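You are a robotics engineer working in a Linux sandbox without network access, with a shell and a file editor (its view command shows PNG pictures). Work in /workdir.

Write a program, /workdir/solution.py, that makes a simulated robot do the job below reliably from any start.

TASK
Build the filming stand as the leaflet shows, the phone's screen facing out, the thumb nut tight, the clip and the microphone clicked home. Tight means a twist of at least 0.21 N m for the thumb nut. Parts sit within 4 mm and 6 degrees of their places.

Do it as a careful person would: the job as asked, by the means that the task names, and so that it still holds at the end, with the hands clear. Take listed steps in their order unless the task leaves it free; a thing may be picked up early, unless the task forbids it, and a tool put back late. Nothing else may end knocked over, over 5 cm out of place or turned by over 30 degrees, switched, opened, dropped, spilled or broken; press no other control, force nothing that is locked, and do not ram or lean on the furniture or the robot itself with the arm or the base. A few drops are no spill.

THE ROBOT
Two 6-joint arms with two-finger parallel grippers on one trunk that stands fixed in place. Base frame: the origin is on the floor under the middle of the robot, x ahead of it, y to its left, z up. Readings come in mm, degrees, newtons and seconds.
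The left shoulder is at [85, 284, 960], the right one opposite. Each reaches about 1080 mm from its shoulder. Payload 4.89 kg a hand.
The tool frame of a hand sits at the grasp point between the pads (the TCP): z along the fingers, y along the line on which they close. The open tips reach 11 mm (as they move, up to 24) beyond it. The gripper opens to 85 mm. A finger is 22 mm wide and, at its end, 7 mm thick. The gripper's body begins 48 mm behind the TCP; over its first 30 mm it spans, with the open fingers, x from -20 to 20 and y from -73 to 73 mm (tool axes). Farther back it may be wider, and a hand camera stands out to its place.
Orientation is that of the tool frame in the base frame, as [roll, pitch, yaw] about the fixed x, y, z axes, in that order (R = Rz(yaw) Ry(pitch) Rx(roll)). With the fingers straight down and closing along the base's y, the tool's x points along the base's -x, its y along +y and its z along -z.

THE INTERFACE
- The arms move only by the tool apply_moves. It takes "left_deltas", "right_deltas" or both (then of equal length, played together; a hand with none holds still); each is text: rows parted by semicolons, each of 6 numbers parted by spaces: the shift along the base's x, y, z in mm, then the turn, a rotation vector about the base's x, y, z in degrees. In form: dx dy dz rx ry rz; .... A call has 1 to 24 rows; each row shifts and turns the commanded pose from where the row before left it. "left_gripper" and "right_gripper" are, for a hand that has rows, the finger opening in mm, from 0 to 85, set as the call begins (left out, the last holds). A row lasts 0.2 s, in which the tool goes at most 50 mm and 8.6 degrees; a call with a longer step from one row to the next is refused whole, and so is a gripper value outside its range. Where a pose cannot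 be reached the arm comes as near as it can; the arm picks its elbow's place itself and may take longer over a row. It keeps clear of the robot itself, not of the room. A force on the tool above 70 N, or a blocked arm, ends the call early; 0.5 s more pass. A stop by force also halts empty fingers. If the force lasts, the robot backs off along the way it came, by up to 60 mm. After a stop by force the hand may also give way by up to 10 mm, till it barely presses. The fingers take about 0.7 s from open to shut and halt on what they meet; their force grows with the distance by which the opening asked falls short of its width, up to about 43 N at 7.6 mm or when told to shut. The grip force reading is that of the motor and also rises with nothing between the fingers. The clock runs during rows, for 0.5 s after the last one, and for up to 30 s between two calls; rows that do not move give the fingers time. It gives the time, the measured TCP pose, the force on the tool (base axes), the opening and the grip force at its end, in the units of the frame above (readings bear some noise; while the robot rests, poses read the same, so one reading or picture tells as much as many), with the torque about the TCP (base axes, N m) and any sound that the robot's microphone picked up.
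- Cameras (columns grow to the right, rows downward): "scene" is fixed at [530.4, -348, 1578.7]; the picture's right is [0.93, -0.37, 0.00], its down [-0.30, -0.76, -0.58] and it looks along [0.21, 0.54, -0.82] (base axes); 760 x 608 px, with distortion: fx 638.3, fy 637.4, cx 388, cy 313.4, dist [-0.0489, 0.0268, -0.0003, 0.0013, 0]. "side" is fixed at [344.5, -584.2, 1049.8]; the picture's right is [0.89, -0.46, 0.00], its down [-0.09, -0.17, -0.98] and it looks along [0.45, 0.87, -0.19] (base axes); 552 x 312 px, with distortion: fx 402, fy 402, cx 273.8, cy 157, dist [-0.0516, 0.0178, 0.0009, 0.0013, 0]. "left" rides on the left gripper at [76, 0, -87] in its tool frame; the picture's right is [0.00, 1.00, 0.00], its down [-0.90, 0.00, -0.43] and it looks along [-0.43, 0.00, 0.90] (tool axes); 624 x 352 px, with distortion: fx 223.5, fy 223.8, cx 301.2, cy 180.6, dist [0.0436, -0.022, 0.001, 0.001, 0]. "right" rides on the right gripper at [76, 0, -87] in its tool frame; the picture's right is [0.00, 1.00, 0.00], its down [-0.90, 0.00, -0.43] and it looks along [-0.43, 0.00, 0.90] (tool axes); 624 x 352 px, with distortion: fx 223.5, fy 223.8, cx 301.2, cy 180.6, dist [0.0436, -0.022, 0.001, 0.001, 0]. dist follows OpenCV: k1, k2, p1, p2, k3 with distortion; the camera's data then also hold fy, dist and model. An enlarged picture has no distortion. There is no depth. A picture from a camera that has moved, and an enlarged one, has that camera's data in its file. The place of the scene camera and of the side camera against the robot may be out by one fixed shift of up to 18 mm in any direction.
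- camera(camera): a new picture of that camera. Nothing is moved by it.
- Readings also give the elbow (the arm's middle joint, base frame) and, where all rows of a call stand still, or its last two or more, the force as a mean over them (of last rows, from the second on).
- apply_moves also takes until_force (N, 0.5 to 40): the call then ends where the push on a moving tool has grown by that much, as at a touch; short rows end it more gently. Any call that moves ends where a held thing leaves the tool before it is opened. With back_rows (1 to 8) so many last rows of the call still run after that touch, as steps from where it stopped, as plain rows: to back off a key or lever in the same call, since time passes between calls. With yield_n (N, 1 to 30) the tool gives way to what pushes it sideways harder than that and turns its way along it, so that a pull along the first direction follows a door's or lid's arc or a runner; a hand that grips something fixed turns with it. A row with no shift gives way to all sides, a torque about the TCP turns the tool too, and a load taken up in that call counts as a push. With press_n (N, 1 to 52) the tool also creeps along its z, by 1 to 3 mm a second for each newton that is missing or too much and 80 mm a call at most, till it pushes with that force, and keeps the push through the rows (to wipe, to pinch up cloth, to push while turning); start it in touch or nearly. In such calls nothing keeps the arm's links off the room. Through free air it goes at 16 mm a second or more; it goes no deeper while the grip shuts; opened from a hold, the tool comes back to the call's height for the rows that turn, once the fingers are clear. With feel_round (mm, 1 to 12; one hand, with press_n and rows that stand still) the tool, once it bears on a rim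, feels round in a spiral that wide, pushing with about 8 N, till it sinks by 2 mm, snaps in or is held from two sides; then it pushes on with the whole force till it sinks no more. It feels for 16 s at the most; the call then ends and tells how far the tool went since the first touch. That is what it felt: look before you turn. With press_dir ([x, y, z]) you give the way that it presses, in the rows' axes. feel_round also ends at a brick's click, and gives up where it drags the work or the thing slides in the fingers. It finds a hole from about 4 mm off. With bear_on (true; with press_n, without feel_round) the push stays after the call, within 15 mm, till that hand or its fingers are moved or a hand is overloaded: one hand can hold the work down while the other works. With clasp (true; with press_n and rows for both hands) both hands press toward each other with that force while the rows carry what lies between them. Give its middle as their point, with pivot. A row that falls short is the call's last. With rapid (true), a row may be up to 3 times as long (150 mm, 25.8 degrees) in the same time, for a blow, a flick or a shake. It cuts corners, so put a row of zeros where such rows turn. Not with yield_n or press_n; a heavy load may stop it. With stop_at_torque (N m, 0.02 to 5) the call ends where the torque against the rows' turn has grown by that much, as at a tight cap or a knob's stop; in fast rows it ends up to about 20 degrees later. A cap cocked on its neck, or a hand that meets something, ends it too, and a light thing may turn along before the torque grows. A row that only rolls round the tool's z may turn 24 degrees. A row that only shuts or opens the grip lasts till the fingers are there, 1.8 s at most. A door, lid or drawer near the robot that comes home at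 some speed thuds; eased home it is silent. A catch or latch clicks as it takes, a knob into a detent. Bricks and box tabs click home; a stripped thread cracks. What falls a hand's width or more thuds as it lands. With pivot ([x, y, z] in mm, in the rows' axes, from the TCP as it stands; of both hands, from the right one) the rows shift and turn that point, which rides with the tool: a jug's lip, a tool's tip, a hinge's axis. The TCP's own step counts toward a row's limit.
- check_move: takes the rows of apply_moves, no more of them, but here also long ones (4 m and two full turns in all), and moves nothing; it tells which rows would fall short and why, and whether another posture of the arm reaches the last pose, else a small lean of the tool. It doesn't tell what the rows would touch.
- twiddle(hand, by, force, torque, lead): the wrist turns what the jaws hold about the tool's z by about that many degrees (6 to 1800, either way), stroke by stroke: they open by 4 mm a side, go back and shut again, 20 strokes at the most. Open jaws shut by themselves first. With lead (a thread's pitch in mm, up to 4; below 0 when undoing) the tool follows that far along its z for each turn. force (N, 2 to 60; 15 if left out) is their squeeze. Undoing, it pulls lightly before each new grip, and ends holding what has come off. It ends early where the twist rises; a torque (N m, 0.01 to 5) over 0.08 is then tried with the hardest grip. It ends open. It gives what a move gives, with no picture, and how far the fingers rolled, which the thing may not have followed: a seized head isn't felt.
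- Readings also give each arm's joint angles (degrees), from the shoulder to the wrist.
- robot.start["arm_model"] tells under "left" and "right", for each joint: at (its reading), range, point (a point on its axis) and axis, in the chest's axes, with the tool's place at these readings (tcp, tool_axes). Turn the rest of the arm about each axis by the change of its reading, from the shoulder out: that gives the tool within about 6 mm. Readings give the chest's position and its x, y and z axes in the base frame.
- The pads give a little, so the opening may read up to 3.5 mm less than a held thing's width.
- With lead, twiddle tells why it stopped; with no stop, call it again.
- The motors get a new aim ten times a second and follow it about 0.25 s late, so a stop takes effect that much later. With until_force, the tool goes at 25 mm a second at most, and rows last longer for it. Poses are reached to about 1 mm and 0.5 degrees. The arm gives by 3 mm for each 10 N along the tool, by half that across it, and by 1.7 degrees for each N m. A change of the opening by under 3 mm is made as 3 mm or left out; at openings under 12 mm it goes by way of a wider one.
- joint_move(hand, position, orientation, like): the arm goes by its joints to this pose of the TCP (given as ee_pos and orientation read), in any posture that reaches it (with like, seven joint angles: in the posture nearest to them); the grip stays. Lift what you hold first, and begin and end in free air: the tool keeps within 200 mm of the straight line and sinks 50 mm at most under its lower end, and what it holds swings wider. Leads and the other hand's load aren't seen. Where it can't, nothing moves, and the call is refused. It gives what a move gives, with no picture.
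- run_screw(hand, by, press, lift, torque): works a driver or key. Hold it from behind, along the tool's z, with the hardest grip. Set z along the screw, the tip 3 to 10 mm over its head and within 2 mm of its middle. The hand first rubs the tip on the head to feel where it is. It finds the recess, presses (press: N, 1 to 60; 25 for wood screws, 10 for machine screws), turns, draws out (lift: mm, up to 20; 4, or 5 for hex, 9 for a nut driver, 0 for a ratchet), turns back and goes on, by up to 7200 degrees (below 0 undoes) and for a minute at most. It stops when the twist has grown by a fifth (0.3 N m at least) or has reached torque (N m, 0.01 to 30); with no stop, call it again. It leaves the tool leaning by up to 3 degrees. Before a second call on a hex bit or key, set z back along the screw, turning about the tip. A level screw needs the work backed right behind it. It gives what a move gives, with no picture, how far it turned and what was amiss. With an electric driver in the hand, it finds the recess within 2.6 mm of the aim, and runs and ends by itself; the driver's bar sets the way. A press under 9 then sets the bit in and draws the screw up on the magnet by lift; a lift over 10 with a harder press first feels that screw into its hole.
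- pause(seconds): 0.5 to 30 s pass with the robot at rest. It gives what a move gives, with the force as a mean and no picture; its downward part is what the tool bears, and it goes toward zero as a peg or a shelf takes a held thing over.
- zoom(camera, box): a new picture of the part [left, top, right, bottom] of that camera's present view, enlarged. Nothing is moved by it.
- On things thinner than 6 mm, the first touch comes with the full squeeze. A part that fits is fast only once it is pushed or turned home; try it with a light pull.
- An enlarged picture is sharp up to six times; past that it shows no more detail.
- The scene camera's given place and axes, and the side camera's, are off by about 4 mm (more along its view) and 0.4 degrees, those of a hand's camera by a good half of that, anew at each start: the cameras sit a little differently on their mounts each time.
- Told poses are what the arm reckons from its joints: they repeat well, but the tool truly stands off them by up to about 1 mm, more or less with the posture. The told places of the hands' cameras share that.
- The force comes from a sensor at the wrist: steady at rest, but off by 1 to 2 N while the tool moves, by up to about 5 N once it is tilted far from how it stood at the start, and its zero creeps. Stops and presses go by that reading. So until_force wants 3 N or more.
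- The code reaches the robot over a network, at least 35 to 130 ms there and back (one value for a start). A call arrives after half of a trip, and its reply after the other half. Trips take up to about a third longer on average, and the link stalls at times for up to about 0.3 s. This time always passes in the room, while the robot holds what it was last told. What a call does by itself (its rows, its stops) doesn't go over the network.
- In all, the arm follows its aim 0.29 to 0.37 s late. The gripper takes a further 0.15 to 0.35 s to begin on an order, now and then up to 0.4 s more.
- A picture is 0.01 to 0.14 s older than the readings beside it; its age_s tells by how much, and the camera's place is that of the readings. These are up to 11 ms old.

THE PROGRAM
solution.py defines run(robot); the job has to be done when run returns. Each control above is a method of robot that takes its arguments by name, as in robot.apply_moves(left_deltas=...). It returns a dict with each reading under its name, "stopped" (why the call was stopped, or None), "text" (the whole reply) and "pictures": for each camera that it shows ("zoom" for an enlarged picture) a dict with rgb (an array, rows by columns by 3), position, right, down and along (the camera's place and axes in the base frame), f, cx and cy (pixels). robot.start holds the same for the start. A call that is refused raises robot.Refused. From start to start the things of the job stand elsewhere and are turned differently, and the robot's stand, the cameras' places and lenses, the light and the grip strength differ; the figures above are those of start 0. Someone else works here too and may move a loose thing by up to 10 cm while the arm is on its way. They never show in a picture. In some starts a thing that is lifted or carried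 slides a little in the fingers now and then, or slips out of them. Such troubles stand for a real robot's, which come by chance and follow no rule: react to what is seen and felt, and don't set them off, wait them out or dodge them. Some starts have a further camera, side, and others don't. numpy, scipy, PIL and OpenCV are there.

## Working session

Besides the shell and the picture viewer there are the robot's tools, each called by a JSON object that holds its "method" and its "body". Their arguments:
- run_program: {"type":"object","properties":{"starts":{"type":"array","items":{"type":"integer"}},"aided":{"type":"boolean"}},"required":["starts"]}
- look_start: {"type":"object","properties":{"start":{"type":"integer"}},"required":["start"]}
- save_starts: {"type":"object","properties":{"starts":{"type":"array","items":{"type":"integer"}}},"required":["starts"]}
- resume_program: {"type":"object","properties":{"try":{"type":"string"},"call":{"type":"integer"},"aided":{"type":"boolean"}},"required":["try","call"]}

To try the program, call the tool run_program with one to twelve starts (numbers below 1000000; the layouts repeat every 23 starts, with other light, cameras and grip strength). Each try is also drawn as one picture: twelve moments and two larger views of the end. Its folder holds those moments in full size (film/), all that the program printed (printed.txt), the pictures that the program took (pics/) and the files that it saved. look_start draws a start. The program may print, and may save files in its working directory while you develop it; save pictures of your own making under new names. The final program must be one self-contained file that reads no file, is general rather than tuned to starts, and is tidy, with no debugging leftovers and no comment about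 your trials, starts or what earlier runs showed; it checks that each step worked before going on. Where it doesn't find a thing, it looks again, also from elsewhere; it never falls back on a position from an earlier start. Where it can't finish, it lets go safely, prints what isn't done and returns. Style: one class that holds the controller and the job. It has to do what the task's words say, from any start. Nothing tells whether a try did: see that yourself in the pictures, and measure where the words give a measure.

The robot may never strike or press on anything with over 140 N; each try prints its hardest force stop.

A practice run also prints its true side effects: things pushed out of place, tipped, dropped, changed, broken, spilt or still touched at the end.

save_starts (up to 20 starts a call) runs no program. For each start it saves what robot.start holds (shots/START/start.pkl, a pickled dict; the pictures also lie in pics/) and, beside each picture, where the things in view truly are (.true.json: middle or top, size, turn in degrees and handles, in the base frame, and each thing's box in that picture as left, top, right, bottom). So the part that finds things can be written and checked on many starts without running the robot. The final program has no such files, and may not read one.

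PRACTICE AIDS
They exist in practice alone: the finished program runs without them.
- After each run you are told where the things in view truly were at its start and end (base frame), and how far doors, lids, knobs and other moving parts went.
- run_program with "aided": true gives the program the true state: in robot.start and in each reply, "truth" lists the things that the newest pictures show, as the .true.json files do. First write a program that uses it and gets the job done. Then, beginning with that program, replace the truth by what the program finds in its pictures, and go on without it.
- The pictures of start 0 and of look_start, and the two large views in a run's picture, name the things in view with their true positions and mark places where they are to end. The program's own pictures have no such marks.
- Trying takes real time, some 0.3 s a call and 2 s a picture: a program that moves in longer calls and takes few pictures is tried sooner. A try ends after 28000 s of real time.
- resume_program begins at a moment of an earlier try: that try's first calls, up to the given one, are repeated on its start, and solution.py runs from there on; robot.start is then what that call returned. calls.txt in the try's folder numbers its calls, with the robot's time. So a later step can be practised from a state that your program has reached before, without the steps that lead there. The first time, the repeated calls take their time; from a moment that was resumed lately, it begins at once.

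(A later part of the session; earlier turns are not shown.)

{"method": "run_program", "body": {"starts": [23,24,25,26,33], "aided": true}}

```text
start 23: the program ran to its end; ended at 2835 s after 1706 calls; force stops 0; side effects: none; picture: runs/022_start23/film.png
truly, at the start (base frame, mm): filming stand base middle [780.0, 81.0, 775.0], turned 95.0 degrees; power bank middle [698.0, -100.0, 770.0], turned -146.0 degrees; stand pole middle [850.0, 466.0, 812.0], turned 47.0 degrees; cross bar middle [775.0, 233.0, 757.0], turned 4.0 degrees; phone cradle middle [897.0, 12.0, 794.0], turned 97.0 degrees; phone middle [800.0, -157.0, 781.0], turned -81.0 degrees; video light middle [825.0, 355.0, 777.0], turned 71.0 degrees; light battery middle [672.0, 562.0, 768.0], turned -156.0 degrees; warm filter middle [838.0, -151.0, 777.0], turned -81.0 degrees; foam windscreen middle [663.0, 131.0, 763.0], turned -74.0 degrees; thumb nut middle [959.0, 35.0, 748.0], turned -56.0 degrees; phone clip middle [671.0, 17.0, 748.0], turned -40.0 degrees; microphone middle [945.0, 347.0, 752.0], turned 53.0 degrees; door lever middle [289.0, 672.0, 1021.0], turned to -0.0 degrees (shut 0.0, open 40.0); cheese waffle middle [714.0, -311.0, 789.0]; slotted wooden rest middle [820.0, -154.0, 751.0], turned -81.0 degrees
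truly, at the end (base frame, mm): filming stand base middle [770.0, 90.0, 775.0], turned 95.0 degrees; power bank middle [806.0, 93.0, 786.0], turned 95.0 degrees; stand pole middle [740.0, 88.0, 828.0], turned 95.0 degrees; cross bar middle [866.0, 202.0, 779.0], turned -169.0 degrees; phone cradle middle [857.0, 250.0, 752.0], turned -170.0 degrees; phone middle [739.0, -133.0, 775.0], turned -69.0 degrees; video light middle [731.0, 250.0, 767.0], turned -101.0 degrees; light battery middle [672.0, 562.0, 768.0], turned -156.0 degrees; warm filter middle [837.0, -152.0, 777.0], turned -81.0 degrees; foam windscreen middle [663.0, 131.0, 763.0], turned -74.0 degrees; thumb nut middle [924.0, 43.0, 748.0], turned -56.0 degrees; phone clip middle [848.0, 298.0, 754.0], turned -170.0 degrees; microphone middle [677.0, -160.0, 751.0], turned 21.0 degrees; door lever middle [289.0, 672.0, 1021.0], turned to -0.0 degrees (shut 0.0, open 40.0); cheese waffle middle [714.0, -377.0, 789.0]; cheese waffle middle [714.0, -311.0, 789.0]
truly, parts that move: door lever turns from 0 (shut) to 40 (open) degrees: -0 at the start, -0 to -0 on the way, -0 at the end
mounted 5 calls 1706 real 5127 cpu 1700

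start 24: the program ran to its end; ended at 1774 s after 1012 calls; force stops 0; side effects: none; picture: runs/022_start24/film.png
truly, at the start (base frame, mm): filming stand base middle [816.0, 95.0, 775.0], turned 149.0 degrees; power bank middle [883.0, -67.0, 770.0], turned -59.0 degrees; stand pole middle [775.0, 335.0, 812.0], turned -6.0 degrees; cross bar middle [795.0, 245.0, 757.0], turned 0.0 degrees; phone cradle middle [965.0, -90.0, 794.0], turned 98.0 degrees; phone middle [755.0, -133.0, 781.0], turned -81.0 degrees; video light middle [785.0, 504.0, 777.0], turned 72.0 degrees; light battery middle [917.0, 429.0, 768.0], turned -72.0 degrees; warm filter middle [793.0, -127.0, 777.0], turned -81.0 degrees; foam windscreen middle [703.0, 346.0, 763.0], turned 16.0 degrees; thumb nut middle [1005.0, 101.0, 748.0], turned 13.0 degrees; phone clip middle [654.0, 17.0, 748.0], turned -163.0 degrees; microphone middle [967.0, 365.0, 752.0], turned -175.0 degrees; door lever middle [289.0, 672.0, 1021.0], turned to -0.0 degrees (shut 0.0, open 40.0); slotted wooden rest middle [775.0, -130.0, 751.0], turned -81.0 degrees; cheese waffle middle [714.0, -311.0, 789.0]
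truly, at the end (base frame, mm): filming stand base middle [816.0, 95.0, 775.0], turned 149.0 degrees; power bank middle [834.0, 125.0, 786.0], turned -31.0 degrees; stand pole middle [801.0, 69.0, 828.0], turned -31.0 degrees; cross bar middle [813.0, 91.0, 893.0], turned 149.0 degrees; phone cradle middle [825.0, 112.0, 942.0], turned 148.0 degrees; phone middle [825.0, 111.0, 947.0], turned 148.0 degrees; video light middle [701.0, 127.0, 924.0], turned 150.0 degrees; light battery middle [695.0, 116.0, 937.0], turned 150.0 degrees; warm filter middle [839.0, -356.0, 755.0], turned 100.0 degrees; foam windscreen middle [897.0, 12.0, 967.0], turned -88.0 degrees; thumb nut middle [800.0, 70.0, 897.0], turned 38.0 degrees; phone clip middle [823.0, 109.0, 991.0], turned 147.0 degrees; microphone middle [897.0, 11.0, 931.0], turned -15.0 degrees; door lever middle [289.0, 672.0, 1021.0], turned to -0.0 degrees (shut 0.0, open 40.0)
truly, parts that move: door lever turns from 0 (shut) to 40 (open) degrees: -0 at the start, -0 to -0 on the way, -0 at the end
mounted 11 calls 1012 real 2407 cpu 475

start 25: the program ran to its end; ended at 1341 s after 540 calls; force stops 0; side effects: fs light on the floor; fs mic on the floor; picture: runs/022_start25/film.png
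truly, at the start (base frame, mm): filming stand base middle [606.0, -618.0, 775.0], turned -54.0 degrees; power bank middle [240.0, -689.0, 770.0], turned -164.0 degrees; stand pole middle [812.0, -227.0, 812.0], turned 75.0 degrees; cross bar middle [648.0, -419.0, 757.0], turned -46.0 degrees; phone cradle middle [523.0, -813.0, 794.0], turned -159.0 degrees; phone middle [398.0, -666.0, 781.0], turned -153.0 degrees; video light middle [762.0, -361.0, 777.0], turned -126.0 degrees; light battery middle [466.0, -531.0, 768.0], turned 144.0 degrees; warm filter middle [416.0, -700.0, 777.0], turned -153.0 degrees; foam windscreen middle [824.0, -476.0, 763.0], turned 179.0 degrees; thumb nut middle [309.0, -603.0, 748.0], turned -167.0 degrees; phone clip middle [678.0, -309.0, 748.0], turned 0.0 degrees; microphone middle [504.0, -445.0, 752.0], turned -85.0 degrees; door lever middle [609.0, 200.0, 1021.0], turned to -0.0 degrees (shut 0.0, open 40.0); slotted wooden rest middle [407.0, -684.0, 751.0], turned -153.0 degrees
truly, at the end (base frame, mm): filming stand base middle [606.0, -618.0, 775.0], turned -54.0 degrees; power bank middle [576.0, -639.0, 786.0], turned -54.0 degrees; stand pole middle [630.0, -600.0, 828.0], turned -53.0 degrees; cross bar middle [610.0, -615.0, 893.0], turned -53.0 degrees; phone cradle middle [399.0, -723.0, 787.0], turned -164.0 degrees; phone middle [398.0, -666.0, 781.0], turned -153.0 degrees; video light middle [92.0, 540.0, 27.0], turned -174.0 degrees; light battery middle [466.0, -531.0, 768.0], turned 144.0 degrees; warm filter middle [415.0, -699.0, 777.0], turned -153.0 degrees; foam windscreen middle [824.0, -476.0, 763.0], turned 179.0 degrees; thumb nut middle [630.0, -600.0, 896.0], turned 173.0 degrees;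 phone clip middle [675.0, -306.0, 748.0], turned 6.0 degrees; microphone middle [268.0, -171.0, 11.0], turned -98.0 degrees; door middle [404.0, 404.0, 999.0], turned to -0.0 degrees (shut 0.0, open 100.0); door lever middle [609.0, 200.0, 1021.0], turned to -0.0 degrees (shut 0.0, open 40.0)
truly, parts that move: door lever turns from 0 (shut) to 40 (open) degrees: -0 at the start, -0 to -0 on the way, -0 at the end; door turns from 0 (shut) to 100 (open) degrees: 0 at the start, 0 to 0 on the way, -0 at the end
mounted 4 calls 540 real 3882 cpu 2052

start 26: the program ran to its end; ended at 2246 s after 1470 calls; force stops 0; side effects: fs bank on the floor; picture: runs/022_start26/film.png
truly, at the start (base frame, mm): filming stand base middle [827.0, 43.0, 775.0], turned 69.0 degrees; power bank middle [738.0, -211.0, 770.0], turned -120.0 degrees; stand pole middle [1015.0, 283.0, 812.0], turned 17.0 degrees; cross bar middle [862.0, 198.0, 757.0], turned 1.0 degrees; phone cradle middle [963.0, 5.0, 794.0], turned -92.0 degrees; phone middle [835.0, -160.0, 781.0], turned -87.0 degrees; video light middle [811.0, 302.0, 777.0], turned -134.0 degrees; light battery middle [937.0, 497.0, 768.0], turned 79.0 degrees; warm filter middle [874.0, -158.0, 777.0], turned -87.0 degrees; foam windscreen middle [714.0, 467.0, 763.0], turned -10.0 degrees; thumb nut middle [1016.0, -89.0, 748.0], turned 179.0 degrees; phone clip middle [683.0, -36.0, 748.0], turned 128.0 degrees; microphone middle [894.0, 415.0, 752.0], turned -136.0 degrees; door lever middle [339.0, 622.0, 1021.0], turned to -0.0 degrees (shut 0.0, open 40.0); slotted wooden rest middle [855.0, -159.0, 751.0], turned -87.0 degrees; door middle [50.0, 622.0, 999.0], turned to 0.0 degrees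 (shut 0.0, open 100.0)
truly, at the end (base frame, mm): filming stand base middle [806.0, 42.0, 775.0], turned 69.0 degrees; power bank middle [545.0, -273.0, 11.0], turned -99.0 degrees; stand pole middle [778.0, 53.0, 828.0], turned 69.0 degrees; cross bar middle [912.0, -3.0, 782.0], turned 119.0 degrees; phone cradle middle [954.0, 25.0, 755.0], turned 121.0 degrees; phone middle [959.0, 26.0, 754.0], turned 121.0 degrees; video light middle [898.0, 114.0, 807.0], turned 113.0 degrees; light battery middle [1007.0, 551.0, 750.0], turned -122.0 degrees; warm filter middle [875.0, -157.0, 777.0], turned -88.0 degrees; foam windscreen middle [714.0, 467.0, 763.0], turned -10.0 degrees; thumb nut middle [1345.0, -521.0, 755.0], turned -46.0 degrees; phone clip middle [996.0, 50.0, 755.0], turned 121.0 degrees; microphone middle [897.0, 403.0, 751.0], turned -57.0 degrees; cheese waffle middle [764.0, -427.0, 789.0]; cheese waffle middle [764.0, -361.0, 789.0]; waffle stand middle [765.0, -395.0, 766.0], turned -90.0 degrees
truly, parts that move: door lever turns from 0 (shut) to 40 (open) degrees: -0 at the start, -0 to -0 on the way, -0 at the end; door turns from 0 (shut) to 100 (open) degrees: 0 at the start, 0 to 0 on the way, 0 at the end
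mounted 5 calls 1470 real 4066 cpu 1376

start 33: the program ran to its end; ended at 2162 s after 1115 calls; force stops 0; side effects: none; picture: runs/022_start33/film.png
truly, at the start (base frame, mm): filming stand base middle [515.0, -587.0, 775.0], turned 131.0 degrees; power bank middle [514.0, -849.0, 770.0], turned 31.0 degrees; stand pole middle [901.0, -409.0, 812.0], turned 81.0 degrees; cross bar middle [648.0, -427.0, 757.0], turned -15.0 degrees; phone cradle middle [465.0, -804.0, 794.0], turned -143.0 degrees; phone middle [369.0, -746.0, 781.0], turned -131.0 degrees; video light middle [926.0, -263.0, 777.0], turned 141.0 degrees; light battery middle [815.0, -552.0, 768.0], turned -152.0 degrees; warm filter middle [398.0, -771.0, 777.0], turned -131.0 degrees; foam windscreen middle [854.0, -349.0, 763.0], turned -89.0 degrees; thumb nut middle [372.0, -651.0, 748.0], turned 82.0 degrees; phone clip middle [696.0, -715.0, 748.0], turned -9.0 degrees; microphone middle [792.0, -160.0, 752.0], turned 66.0 degrees; cheese waffle middle [168.0, -842.0, 789.0]; cheese waffle middle [214.0, -796.0, 789.0]; poached egg middle [154.0, -1013.0, 759.0], turned -135.0 degrees
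truly, at the end (base frame, mm): filming stand base middle [515.0, -587.0, 775.0], turned 131.0 degrees; power bank middle [543.0, -564.0, 786.0], turned 130.0 degrees; stand pole middle [492.0, -606.0, 828.0], turned -49.0 degrees; cross bar middle [510.0, -590.0, 893.0], turned 130.0 degrees; phone cradle middle [528.0, -575.0, 942.0], turned 131.0 degrees; phone middle [307.0, -746.0, 775.0], turned -142.0 degrees; video light middle [416.0, -521.0, 925.0], turned 130.0 degrees; light battery middle [406.0, -530.0, 938.0], turned 130.0 degrees; warm filter middle [432.0, -507.0, 941.0], turned 130.0 degrees; foam windscreen middle [572.0, -690.0, 985.0], turned -52.0 degrees; thumb nut middle [492.0, -606.0, 896.0], turned 20.0 degrees; phone clip middle [525.0, -577.0, 992.0], turned 131.0 degrees; microphone middle [565.0, -693.0, 931.0], turned -111.0 degrees; door middle [404.0, 404.0, 999.0], turned to 0.0 degrees (shut 0.0, open 100.0); slotted wooden rest middle [383.0, -758.0, 751.0], turned -132.0 degrees; cheese waffle middle [214.0, -796.0, 789.0]
truly, parts that move: door turns from 0 (shut) to 100 (open) degrees: 0 at the start, 0 to 0 on the way, 0 at the end; door lever turns from 0 (shut) to 40 (open) degrees: -0 at the start, -0 to -0 on the way, -0 at the end
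mounted 10 calls 1115 real 3292 cpu 825
```

```bash
cd /workdir; ls; ls src dev runs; wc -l src/*.py; cat dev/odd.sh
```

```text
dev
pics
runs
shots
solution.py
src
start0
dev:
__pycache__
cal1.py
cal2.pkl
cal2.py
cal3.py
dims.py
e1.py
e2.py
e3.py
e4.py
e5.py
e6.py
ed.py
ex0.py
fake.py
hooks.py
leaf.png
leaf.py
leaf_a.png
leaf_b.png
lib0.py
m1.png
m2.png
make.py
mech.py
mont.py
o.png
o1.txt
o2.txt
o_bank.png
o_bar.png
o_base.png
o_battery.png
o_clip.png
o_cradle.png
o_filter.png
o_foam.png
o_light.png
o_mic.png
o_nut.png
o_phone.png
o_pole.png
o_rest.png
odd.sh
par.py
show.py
st.py
t1.py
t10.py
t11.py
t12.py
t13.py
t14.py
t15.py
t16.py
t17.py
t18.py
t19.py
t2.py
t20.py
t21.py
t22.py
t23.py
t24.py
t25.py
t3.py
t4.py
t5.py
t6.py
t7.py
t8.py
t9.py
tables.pkl
tri1.py
u.py
v.png
v1.png
v_bank.png
v_bar.png
v_base.png
v_battery.png
v_clip.png
v_cradle.png
v_filter.png
v_foam.png
v_light.png
v_mic.png
v_nut.png
v_phone.png
v_pole.png
vis.py
world0.pkl
world1.pkl
world10.pkl
world11.pkl
world2.pkl
world3.pkl
world4.pkl
world5.pkl
world6.pkl
world7.pkl
world8.pkl
world9.pkl

runs:
002_start0
003_start0
004_start2
005_start2
006_start2
007_start2
008_start2
009_start2
010_start2
011_start2
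012_start2
013_start2
014_start0
015_start0
015_start1
015_start10
015_start11
015_start2
015_start3
015_start4
015_start5
015_start6
015_start7
015_start8
015_start9
016_start7
017_start7
018_start7
019_start0
019_start1
019_start2
019_start3
020_start10
020_start11
020_start3
020_start4
020_start5
020_start6
020_start8
020_start9
021_start10
021_start4
021_start5
021_start6
021_start8
021_start9
022_start23
022_start24
022_start25
022_start26
022_start33

src:
a_head.py
b_shape.py
c_parts.py
d_fit.py
e_arm.py
f_find.py
g_plan.py
h_grip.py
z_job.py
    83 src/a_head.py
   164 src/b_shape.py
    65 src/c_parts.py
   185 src/d_fit.py
    90 src/e_arm.py
   394 src/f_find.py
   140 src/g_plan.py
   249 src/h_grip.py
   923 src/z_job.py
  2293 total
#!/bin/bash
# anomalies of runs
for d in "$@"; do for r in runs/$d*; do echo "== $r"; grep -E "FAIL (carry|gauge|secure|insert|locate|pick)|INJECT|shove|WRONG|look_for|search|put_back|press_down|again|VERDICT|Error|left the|heard: [^s]|move_base|choose_site -> \[|carry.*\[|sup 0\.[0-3]|blocked|above 70" $r/log.txt | sed -e 's/; the commanded pose.*//' -e 's/apply_moves //' | cut -c1-150; done; done
```

```bash
cd /workdir; cat src/z_job.py
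```

```text
# ---------------------------------------------------------------- the job

SEARCH_ORDER = ('leaflet', 'base', 'bar', 'rest', 'phone', 'filter', 'bank', 'cradle', 'battery', 'foam',
                'nut', 'clip', 'mic', 'light', 'pole')
# How far a camera's pose may be off: as told, once it is calibrated, and against its own hand.
AS_TOLD = {'left': (2, 2, 4.5, 0.2, 0.2, 0.2), 'right': (2, 2, 4.5, 0.2, 0.2, 0.2), 'scene': (4, 4, 12, 0.3, 0.3, 0.3)}
CALIBRATED = dict.fromkeys(AS_TOLD, (1.5, 1.5, 2, 0.12, 0.12, 0.12))
OWN_CAMERA = (0.6, 0.6, 1.0, 0.08, 0.08, 0.08)
# How far a part's pose may be off: in the fingers (tool axes), and on the stand.
IN_HAND = (2.5, 0.3, 2.5, 0.4, 4, 0.5)
ON_STAND = (2, 2, 0.7, 0.4, 0.4, 1.5)
IN_SEAT = (2, 2, 4, 2, 2, 3)
# Where else to look for it: slid in the fingers, and pushed aside with the stand.
SLIDES = np.array([shift(x, 0, z) @ turn('y', pitch) for x, z, pitch in
                   product(range(-30, 31, 3), range(-21, 43, 3), range(-24, 25, 3))])
PUSHES = np.array([shift(x, y) @ turn('z', yaw) for x, y, yaw in
                   product(range(-12, 13, 3), range(-12, 13, 3), range(-6, 7, 3))])
# Scores from which a search's result is possible, likely and sure.
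FOUND, LIKELY, SURE = 0.33, 0.42, 0.5
# Fingers that stand closer than this have nothing between them.
EMPTY = 1.3
# Distances and elevations from which a camera overlooks a part of the table.
OVERVIEW = (280, 350, 430, 550), (40, 55, 70, 85)
# How far a part may seem to be off a seat in which it sits well.
SEATED = np.array([3, 3, 2.5, 4, 4, 4])
GIVE = np.array([0.15, 0.15, 0.35])
SNAP_FITS = ('clip', 'mic')
NUT_TORQUE = 0.3
MOST_PUSH = 55.0
# How deep a part has to be in its seat to stay there.
ENGAGED = 8.0
DETOUR = 4.0
SOFT_GRIPS = {'foam': 32.0}
# Parts that pass close by a taller neighbour come in from this far off along their y axis.
BYPASS = {'phone': -20, 'battery': 20}
SLACK = {'clip': 5.0, 'mic': 5.0}


class StandBuilder:
    """Controls the robot and builds the stand."""

    def __init__(self, robot):
        self.robot, self.reading = robot, robot.start
        self.lenses = robot.start['pictures']
        self.mount_errors = dict.fromkeys(AS_TOLD, np.eye(4))
        self.whites = dict.fromkeys(AS_TOLD, np.array([180.0, 169, 150]))
        self.table = None
        self.things = {}
        self.clutter = []
        self.mounted = []
        self.held = None
        self.just_seen = set()
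        self.unoriented = set()
        self.clicked = self.slipped = self.tight = False
        self.free = np.zeros(3)
        self.setbacks = {name: np.zeros((2, len(grips.pose))) for name, grips in GRIPS.items()}

    # ---- readings and simple moves

    def call(self, control, **arguments):
        self.reading = getattr(self.robot, control)(**arguments)
        self.clicked |= any(sound in self.reading['text'] for sound in ('heard: snap', 'heard: click'))
        self.slipped |= 'left the tool' in (self.reading['stopped'] or '')
        return self.reading['stopped']

    def tool(self, hand):
        rotation = Rotation.from_euler('xyz', self.reading[hand + '_orientation'], degrees=True)
        return frame(rotation.as_matrix(), self.reading[hand + '_ee_pos'])

    def joints(self, hand):
        return np.delete(self.reading[hand + '_joint angles'], 2)

    def width(self, hand):
        return float(np.clip(self.reading[hand + '_width'], 0, 85))

    def force(self, hand):
        return np.array(self.reading[hand + '_wrist_force'])

    def rows(self, hand, steps, **options):
        text = '; '.join(' '.join(f'{number:.3f}' for number in step) for step in steps)
        return self.call('apply_moves', **{hand + '_deltas': text}, **options)

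    def nudge(self, hand, way, **options):
        return self.rows(hand, [np.r_[way, 0, 0, 0] / 2] * 2, **options)

    def follow(self, hand, poses, **options):
        """Leads the tool through poses, one row each; returns why it was stopped, if it was."""
        for first in range(0, len(poses), 24):
            path = [self.tool(hand), *poses[first:first + 24]]
            steps = np.array([pose_step(start, end) for start, end in zip(path, path[1:])])
            if np.linalg.norm(steps[0, :3]) > 49 or np.linalg.norm(steps[0, 3:]) > 8.5:
                return 'the tool is off its path'
            stopped = self.rows(hand, steps, **options)
            if stopped:
                return stopped
        return None

    def line(self, hand, goal, pace=15.0, **options):
        """Moves the tool straight to a pose, by pace (mm) a row."""
        start = self.tool(hand)
        step = pose_step(start, goal)
        count = int(max(np.linalg.norm(step[:3]) / pace, np.linalg.norm(step[3:]) / 5)) + 1
        return self.follow(hand, [apply_step(start, step * (i + 1) / count) for i in range(count)], **options)

    def settle(self, hand, goal):
        """Works off the small sideways error that friction in the joints leaves."""
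        for _ in range(5):
            error = goal[:3, 3] - self.tool(hand)[:3, 3]
            if np.hypot(*error[:2]) < 0.35:
                return
            self.nudge(hand, 0.6 * error)

    def ease(self, hand):
        """Gives way till the force on the tool is about what it was in free air."""
        for _ in range(3):
            extra = self.force(hand) - self.free
            if np.linalg.norm(extra) < 4:
                return
            self.nudge(hand, 0.8 * GIVE * extra)

    def grip(self, hand, opening):
        """Sets the fingers' opening and waits till they stand."""
        self.rows(hand, np.zeros((4, 6)), **{hand + '_gripper': float(opening)})
        for _ in range(3):
            before = self.width(hand)
            if abs(before - opening) < 1 or self.reading[hand + '_finger_force'] > 25:
                return
            self.call('pause', seconds=0.5)
            if abs(self.width(hand) - before) < 0.3:
                return

    # ---- moving through the room

    def known(self):
        """The poses of all things, a held one included."""
        if self.held is None:
            return dict(self.things)
        return self.things | {self.held.name: self.tool(self.held.hand) @ inverse(self.held.grip)}

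    def carries(self, hand):
        return self.held is not None and self.held.hand == hand

    def tool_balls(self, hand):
        balls = hand_balls(self.width(hand))
        if not self.carries(hand):
            return balls
        part = PART_BALLS[self.held.name]
        return np.vstack([np.c_[place(inverse(self.held.grip), part[:, :3]), part[:, 3]], balls])

    def robot_balls(self):
        balls = [arm_balls(hand, self.joints(hand), hand_balls(self.width(hand))) for hand in HANDS]
        return tuple(map(np.concatenate, zip(*balls)))

    def obstacles(self, things):
        """The room and some things in it, as a list of (shape, pose)."""
        return ([(shape, np.eye(4)) for shape in TRUNK] + [(shape, self.table) for shape in ROOM + self.clutter]
                + [(SHAPES[name], pose) for name, pose in things.items()])

    def surroundings(self, hand, others=()):
        """All that an arm has to keep clear of; others are postures that the other arm is going to take."""
        postures = [self.joints(OTHER[hand]), *others]
        return self.obstacles(self.things) + [arm_obstacle(OTHER[hand], postures)]

    def travel(self, hand, goal):
        """Takes an arm to a posture through free air; tells whether it got there."""
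        if self.carries(hand) and not self.holding():
            return False
        path = plan_path(hand, self.joints(hand), goal, self.tool_balls(hand), self.surroundings(hand),
                         TABLE_HEIGHT + 165)
        if path is None or self.follow(hand, thin_out(tool_pose(hand, path))):
            return False
        return np.linalg.norm(self.tool(hand)[:3, 3] - tool_pose(hand, goal)[:3, 3]) < 10

    def park(self, hand, others=()):
        """Takes an arm well out of the way."""
        postures = parking_postures(hand)
        postures = postures[arm_gap(hand, postures, self.tool_balls(hand), self.surroundings(hand, others)) > 25]
        outward = (tool_pose(hand, postures) @ SIDE[hand])[:, 1, 3] * SIDE[hand][1, 1]
        costs = strain(postures) + np.abs(postures - self.joints(hand)).sum(1) / 300 + np.abs(outward + 520) / 150
        return any(self.travel(hand, postures[i]) for i in np.argsort(costs)[:4])

    def reach(self, hand, pose):
        """Takes the tool to a pose through free air, parking the other arm if it is in the way."""
        goal = joints_for(hand, pose)
        if np.isnan(goal[0]):
            return False
        if clearance(*arm_balls(hand, goal, self.tool_balls(hand)), self.surroundings(hand)[-1:]) > 15:
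            if self.travel(hand, goal):
                return True
        self.park(OTHER[hand], np.linspace(self.joints(hand), goal, 4)[1:])
        return self.travel(hand, goal)

    # ---- pictures

    def camera(self, source):
        lens = self.lenses[source]
        if source in HANDS:
            return self.tool(source) @ HAND_CAMERA @ self.mount_errors[source]
        told = frame(np.c_[lens['right'], lens['down'], lens['along']], lens['position'])
        return rigid(told) @ self.mount_errors[source]

    def view(self, source, boxes):
        """A view made of enlargements of some boxes, given as fractions of the camera's picture."""
        size = np.tile(self.lenses[source]['rgb'].shape[1::-1], 2)
        tiles = [self.robot.zoom(camera=source, box=[round(float(v), 1) for v in box * size])['pictures']['zoom']
                 for box in np.asarray(boxes)]
        view = make_view(source, stitch(tiles) if len(tiles) > 1 else tiles[0], self.camera(source),
                         *self.robot_balls(), self.known())
        white = None if self.table is None else table_white(view, self.table)
        view.white = self.whites[source] if white is None else white
        return view

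    def panorama(self, source):
        return self.view(source, [(x, y, x + 0.52, y + 0.52) for x, y in product((0, 0.48), repeat=2)])

    def close_views(self, points, sources=tuple(AS_TOLD)):
        """An enlarged view of some points from each camera that has them in sight."""
        views = []
        for source in sources:
            camera = self.camera(source)
            spots = picture_spots(self.lenses[source], place(inverse(camera), points))
            seen = ((spots > 0) & (spots < 1)).all(1) & past_balls(points, camera[:3, 3], *self.robot_balls())
            if seen.mean() > 0.25:
                low, high = spots[seen].min(0), spots[seen].max(0)
                half = np.clip(0.57 * (high - low).max(), 1 / 12, 0.5)
                middle = ((low + high) / 2).clip(half, 1 - half)
                views.append(self.view(source, [np.r_[middle - half, middle + half]]))
        return views

    def go_and_watch(self, hand, points, distances, elevations, shunned=(), others=()):
        """Takes a hand to where its camera sees most of some points, from another side than some shunned eyes.

        others: postures that the other arm is going to take, the first one while it is watched.
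        """
        target, now = points.mean(0), self.joints(hand)
        postures, cameras = viewpoints(hand, target, distances, elevations)
        postures, cameras = np.vstack([[now], postures]), np.vstack([[self.camera(hand)], cameras])
        eyes, spots = cameras[:, :3, 3], picture_spots(self.lenses[hand], place(inverse(cameras), points))
        seen = ((spots > 0.05) & (spots < (0.95, 0.85))).all(-1)
        costs = (strain(postures) + np.abs(postures - now).sum(1) / 500
                 + np.linalg.norm(eyes - target, axis=1) / 400 + 4 * (1 - seen.mean(1)))
        costs[0] -= 0.2
        for eye in shunned:
            costs += 5 * np.exp(-np.linalg.norm(unit(eyes - target) - unit(eye - target), axis=1) / 0.25)
        best = np.argsort(costs)[:900]
        best = best[arm_gap(hand, postures[best], self.tool_balls(hand), self.surroundings(hand, others)) > 25][:80]
        other = OTHER[hand]
        balls = arm_balls(other, others[0] if len(others) else self.joints(other), hand_balls(self.width(other)))
        for i in best:
            own = arm_balls(hand, postures[i], self.tool_balls(hand))
            costs[i] += 4 * np.mean(seen[i] & ~(past_balls(points, eyes[i], *balls) & past_balls(points, eyes[i], *own)))
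        return any(i == 0 or self.travel(hand, postures[i]) for i in sorted(best, key=costs.__getitem__)[:4])

    def watch_anew(self, points, views, distances, elevations):
        """Takes a hand, if possible a free and near one, to see some points from a new side; gives that hand."""
        middle = points.mean(0)
        eyes = both_sides([view.camera[:3, 3] for view in views], middle)
        hands = sorted(self.nearest_hands(middle), key=self.carries)
        return list(islice((hand for hand in hands if self.go_and_watch(hand, points, distances, elevations, eyes)), 1))

    # ---- finding the parts

    def survey(self):
        """Finds the table and looks it over from several sides."""
        views = [self.panorama(source) for source in ('scene', *HANDS)]
        self.table = find_table(views)[0]
        self.clutter = UNSURVEYED
        for hand, across in zip(HANDS, (-400, 0)):
            area = grid(np.linspace(-280, 280, 6) + across, np.linspace(-330, 150, 5)).reshape(-1, 3)
            for _ in range(2):
                eyes = [view.camera[:3, 3] for view in views if view.source in HANDS]
                if self.go_and_watch(hand, place(self.table, area), (400, 470, 550, 650), (45, 55, 65, 75, 85), eyes):
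                    views.append(self.panorama(hand))
        return views

    def search(self, name, views, around=None, radius=0.0, fallen=False, mounts=None):
        """The best pose for a thing on the table, or near a point of it, and its score."""
        cell = 10.0 if name == 'leaflet' else 5.0 if around is None else 4.0
        spots = place(self.table, grid(np.arange(-670, 670, cell), np.arange(-355, 355, cell))).reshape(-1, 3)[:, :2]
        if around is not None:
            spots = spots[np.linalg.norm(spots - around[:2], axis=1) < radius]
        found, rough = [(None, 0.0)], [np.zeros((0, 4, 4))]
        fallen = fallen and name in SEATS
        for resting in RESTING[name] if fallen else AS_LAID_OUT.get(name, [np.eye(4)]):
            for rise in (0, 10, 20) if fallen else (0,):
                poses = table_poses(name, shift(z=rise) @ resting, spots, views, cell)
                rough.append(front_runners(name, poses, views, cell, 6) if len(poses) else poses)
                if rise == 0:
                    found.append(best_pose(name, rough[-1], views, play(name, resting), cell, mounts))
        if fallen:
            pose, score = propped_pose(name, np.vstack(rough), views, mounts)
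            found.append((pose, score - 0.04))
        if name in SLOTS and 'rest' in self.things:
< truncated lines 296-615 >
... views if view.source == hand]
            self.move_along(host, found.pose @ inverse(self.things[host]))
        return True

    def move_along(self, name, motion):
        """Corrects the pose of a part of the stand and of all that sits on it."""
        self.things[name] = rigid(motion @ self.things[name])
        for part in self.mounted:
            if SEATS[part][0] == name:
                self.move_along(part, motion)

    def can_leave(self, pose):
        """Whether the hand, as it now holds the part, can bring it down to a pose and open there."""
        hand, width = self.held.hand, self.held.width
        joints = joints_for(hand, key_poses(pose @ self.held.grip, 30, 20))
        return np.isfinite(joints).all() and all(
            arm_gap(hand, postures, hand_balls(opening), self.obstacles(self.things)).min() > -1.5
            for postures, opening in ((joints[::2], width), (joints[1::2], opening_for(width))))

    def height_over(self, target):
        return (inverse(target) @ self.known()[self.held.name])[2, 3]

    def lower(self, target, end, force, entry=0.0):
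        """Lowers the held part toward a place till it bears on something; slowly where a touch is due."""
        heights = [self.height_over(target)]
        while heights[-1] > end:
            near = heights[-1] < end + 9 or abs(heights[-1] - entry) < 5
            heights.append(max(end, heights[-1] - (1.5 if near else 4)))
        self.follow(self.held.hand, list(target @ shift(z=heights[1:]) @ self.held.grip), until_force=force)
        return self.height_over(target)

    def put_down(self, move, spot):
        """Stands the held part on a spot; tells whether it did."""
        hand, rest = move.hand, self.things['rest']
        if not self.reach(hand, shift(z=LIFT) @ spot @ self.held.grip):
            return False
        if not (self.gauge(spot, 'rest' if slotted(move.name, spot) else None) and self.can_leave(spot)):
            return False
        spot = self.things['rest'] @ inverse(rest) @ spot
        self.line(hand, shift(z=25) @ spot @ self.held.grip)
        self.settle(hand, shift(z=25) @ spot @ self.held.grip)
        self.free = self.force(hand)
        if not self.line(hand, shift(z=6) @ spot @ self.held.grip, pace=4, until_force=8):
            self.line(hand, shift(z=-6) @ spot @ self.held.grip, pace=1.5, until_force=8)
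        if not self.holding() or (self.known()[move.name] - spot)[2, 3] > 6:
            return False
        self.ease(hand)
        self.things[move.name] = spot
        self.let_go(move)
        return True

    def put_back(self, move):
        """Puts the held part where it came from or on a free spot, or else lowers it till it bears on something."""
        hand, origin = move.hand, self.held.origin
        spots = self.spots_for(move.name, self.obstacles(self.things), lean(origin) < 10)
        spots.sort(key=lambda spot: np.linalg.norm(pose_step(origin, spot) * [1, 1, 1, 3, 3, 3]))
        for spot in islice(filter(self.can_leave, [origin, *spots]), 2):
            self.line(hand, shift(z=30) @ self.tool(hand))
            if self.put_down(move, spot) or not self.regain():
                return
        self.reach(hand, shift(z=2 * LIFT) @ origin @ self.held.grip)
        self.line(hand, shift(z=TABLE_HEIGHT + 25 - self.tool(hand)[2, 3]) @ self.tool(hand), pace=4, until_force=8)
        self.let_go(move)

    def give_up(self, move):
        """Frees the hand of a part whose move has failed; tells whether that may have been left in its seat."""
        name = move.name
        move.outdated = not self.holding()
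        kept = self.regain()
        off = (inverse(self.seat_of(name)) @ self.known()[name])[:3, 3] if move.spot is None else np.full(3, np.inf)
        over_seat = np.hypot(*off[:2]) < 8
        if kept and not (over_seat and off[2] < SEATS[name][2] - ENGAGED):
            self.put_back(move)
            over_seat = False
        if self.held:
            self.let_go(move)
        return over_seat

    def seat_of(self, name):
        return self.things[SEATS[name][0]] @ SEATS[name][1]

    def come_over(self, move):
        """Brings the held part over its seat by way of a pose from which the seat shows."""
        name, hand, depth = move.name, move.hand, SEATS[move.name][2]
        things, ways = self.obstacles(self.things), []
        for share, aside, rise in product((1, 0.4, 0), (50, 25, 0), (40, 30, 20)):
            above = shift(0, share * BYPASS.get(name, 0), depth + rise)
            tool = self.seat_of(name) @ above @ self.held.grip
            way = shift(*(unit(tool[:3, 0] * [1, 1, 0])[:, None] * np.linspace(-aside, 0, 4))) @ tool
            joints = joints_for(hand, way)
            if np.isfinite(joints).all():
                gap = arm_gap(hand, joints, self.tool_balls(hand), things).min()
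                cost = max(strain(joints).max(), 3) + max(10 - gap, 0) - 4 * share - aside / 20 - rise / 20
                ways.append((cost, way[0], above))
        if not ways:
            return False
        _, start, above = min(ways, key=lambda way: way[0])
        if not (self.reach(hand, start) and self.gauge(self.seat_of(name), SEATS[name][0])):
            return False
        if not self.can_leave(self.seat_of(name) @ shift(z=max(LET_GO[name], depth - ENGAGED))):
            return False
        return not self.line(hand, self.seat_of(name) @ above @ self.held.grip)

    def insert(self, move):
        """Lines the held part up with its seat and lowers it in; tells whether it went in."""
        name, hand = move.name, move.hand
        parent, _, depth = SEATS[name]
        home, end = LET_GO[name] + SLACK.get(name, 2.5), LET_GO[name] - (name != 'filter') * 4
        for attempt in range(3):
            self.line(hand, self.seat_of(name) @ shift(z=depth + 9) @ self.held.grip, pace=5, until_force=8)
            if not self.gauge(self.seat_of(name), parent):
                return False
            entry = self.seat_of(name) @ shift(z=depth + 3) @ self.held.grip
            self.line(hand, entry, pace=4)
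            self.settle(hand, entry)
            self.free = self.force(hand)
            height = self.lower(self.seat_of(name), end, 7, depth)
            if attempt and height > max(home, depth - 4) and self.holding():
                self.rows(hand, np.zeros((6, 6)), press_n=9, press_dir=[0, 0, -1], feel_round=4)
                height = self.height_over(self.seat_of(name))
            for force in (12, 20, 30):
                if home < height < depth - 4 and self.holding():
                    self.ease(hand)
                    self.move_along(parent, shift(*(self.known()[name] - self.seat_of(name))[:2, 3]))
                    height = self.lower(self.seat_of(name), end, force)
            if height <= home or (attempt and height < depth - ENGAGED):
                return self.holding()
        return False

    def press(self, hand, lowest, most):
        """Pushes straight down, harder and harder, till a click is heard, the force is spent or the tool is low."""
        for _ in range(30):
            if self.clicked or (self.force(hand) - self.free)[2] > most or self.tool(hand)[2, 3] < lowest:
                break
            if self.nudge(hand, (0, 0, -1.6)):
                break
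        self.ease(hand)

    def press_down(self, move):
        """Presses a part home with the shut fingers."""
        name, hand = move.name, move.hand
        touch = pressing_pose(name, self.seat_of(name), move.leave)
        self.grip(hand, 0)
        if self.reach(hand, shift(z=SEATS[name][2] + 10) @ touch):
            self.free = self.force(hand)
            self.line(hand, shift(z=-3) @ touch, pace=3, until_force=8)
            self.press(hand, touch[2, 3] - 5, MOST_PUSH if name in SNAP_FITS else 25)
            self.line(hand, shift(z=SEATS[name][2] + 10) @ touch)

    def tighten(self, hand):
        """Screws the nut between the fingers down; tells whether the torque was reached."""
        for _ in range(6):
            self.call('twiddle', hand=hand, by=1800, force=15, torque=NUT_TORQUE, lead=1.25)
            if 'rose to the torque' in self.reading['text']:
                return True
        return False

    def tighten_again(self, move):
        """Takes hold of the nut on its thread and screws it down."""
        tool = self.things['nut'] @ move.leave
        self.grip(move.hand, opening_for(move.width))
        if self.reach(move.hand, tool @ shift(z=-move.back)) and not self.line(move.hand, tool, pace=5, until_force=8):
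            self.tight = self.tighten(move.hand)
        self.let_go(move)

    def put_on(self, move):
        """Sets the held part into its seat, drives it home and lets go."""
        name, hand = move.name, move.hand
        if not self.come_over(move) or not self.insert(move):
            return False
        if name in SNAP_FITS:
            self.press(hand, (self.seat_of(name) @ self.held.grip)[2, 3] - 5, MOST_PUSH)
        self.ease(hand)
        if name == 'nut':
            self.tight = self.tighten(hand)
        self.let_go(move)
        return True

    def offset(self, name):
        """Measures by what shifts and turns a part is off its seat; None if it isn't there.

        Only a good result is believed at first sight.
        """
        seat, views, off = self.seat_of(name), [], None
        self.things[name] = seat
        points = joint_points(name, seat, seat @ shift(z=-15), 200)
        poses = seat @ shift(z=np.arange(0, SEATS[name][2] + 4, 2))
        for look in range(4):
            sources = self.watch_anew(points, views, (220, 300, 400), (15, 30, 45)) if look else AS_TOLD
            views += self.close_views(points, sources)
            part = likeliest(name, seat, poses, IN_SEAT, views, seat, CALIBRATED)
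            host = self.host_guess(SEATS[name][0], seat, views, CALIBRATED)
            fit([part, host], CALIBRATED, reach=3)
            if part.support > SUPPORTED + 0.07 and part.seen > 50:
                off = to_twist(inverse(host.pose @ SEATS[name][1]) @ part.pose)
                if look > 1 or (np.abs(off) < SEATED).all():
                    break
        if off is None:
            del self.things[name]
        return off

    def secure(self, move):
        """Checks a part that has been left in its seat and drives it home if need be; tells whether it sits."""
        name = move.name
        for remedies_left in (2, 1, 0):
            off = self.offset(name)
            if off is None:
                return False
            fast = self.tight if name == 'nut' else self.clicked or name not in SNAP_FITS
            if (fast and off[2] < SEATED[2]) or not remedies_left or (np.abs(off) > 2 * SEATED)[[0, 1, 3, 4, 5]].any():
                break
            self.tighten_again(move) if name == 'nut' else self.press_down(move)
        if (np.abs(off) > 2 * SEATED).any():
            self.things[name] = self.seat_of(name) @ from_twist(off)
            return False
        if not fast or off[2] > SEATED[2]:
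            print(f'The {name} is in its seat, but it is not sure to be fully home.')
        self.mounted.append(name)
        return True

    def carry(self, move):
        """Carries out a move; tells whether the part has arrived."""
        name, hand = move.name, move.hand
        self.make_way(move)
        if self.pick_up(move):
            try:
                arrived = self.put_on(move) if move.spot is None else self.put_down(move, move.spot)
            finally:
                if self.held:
                    arrived = self.give_up(move)
            last_seen = self.tool(hand)[:3, 3]
            if arrived and (move.spot is not None or self.secure(move)):
                return True
            if name not in self.things:
                self.look_for(name, last_seen)
        if not move.outdated:
            self.setbacks[name][HANDS.index(hand), move.index] += 2
        return False

    def shove(self, name):
        """Pushes a part that can't be gripped where it is over the table, with the fingertips."""
        pose, things = self.things[name], self.obstacles(without(self.things, name))
        plans = (plan_shove(name, pose, way, things) for way in shove_ways(name, pose, self.table, things))
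        for hand, (over, start, end) in islice(filter(None, plans), 3):
            self.grip(hand, SHOVE_OPENING)
            if self.reach(hand, over):
                if not self.line(hand, start, pace=5, until_force=8):
                    self.line(hand, end, pace=5, until_force=15)
                moved = shift(*self.tool(hand)[:2, 3] - start[:2, 3]) @ pose
                self.line(hand, shift(*0.1 * (start - end)[:2, 3]) @ self.tool(hand))
                self.line(hand, self.tool(hand) @ shift(z=-60))
                self.look_for(name, moved[:3, 3])
                return
        raise RuntimeError(f'the {name} is out of reach')

    # ---- the steps

    def bring(self, name, early=False):
        """Mounts a part; if early, only moves it where the growing stand would be in the way."""
        for _ in range(12):
            if name in self.unoriented:
                self.orient(name, True)
            move = self.next_move(name)
            if early and (move is None or move.spot is None):
                return
            if move is None:
                self.shove(name)
            elif self.carry(move) and move.spot is None:
                return
        raise RuntimeError(f'the {name} would not go on')

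    def move_base(self, site, blocking):
        for name in (*blocking, 'base'):
            for _ in range(4):
                move = self.base_move(site, self.things)[0] if name == 'base' else self.next_move(name, site)
                if move and self.carry(move):
                    break
            else:
                raise RuntimeError(f'the {name} could not be moved')

    def build(self):
        for name, score in self.take_stock(self.survey()).items():
            if score < LIKELY:
                self.look_for(name, self.things[name][:3, 3] if name in self.things else None)
        if (inverse(self.things['rest']) @ self.things['phone'])[1, 3] * SLOTS['phone'] < 0:
            self.things['rest'] = self.things['rest'] @ turn('z', 180)
        self.unoriented.clear()
        self.orient('phone', False)
        choice = self.choose_site()
        if choice:
            self.move_base(*choice)
        for name in SEATS:
            if name == 'bar':
                for part in list(SEATS)[3:]:
                    if part not in SLOTS:
                        self.bring(part, early=True)
            self.bring(name)

    def run(self):
        try:
            self.build()
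        except (RuntimeError, self.robot.Refused) as trouble:
            print(f'Stopped: {trouble}. Not mounted:', ', '.join(name for name in SEATS if name not in self.mounted))
        for hand in HANDS:
            self.park(hand)


def run(robot):
    StandBuilder(robot).run()
```

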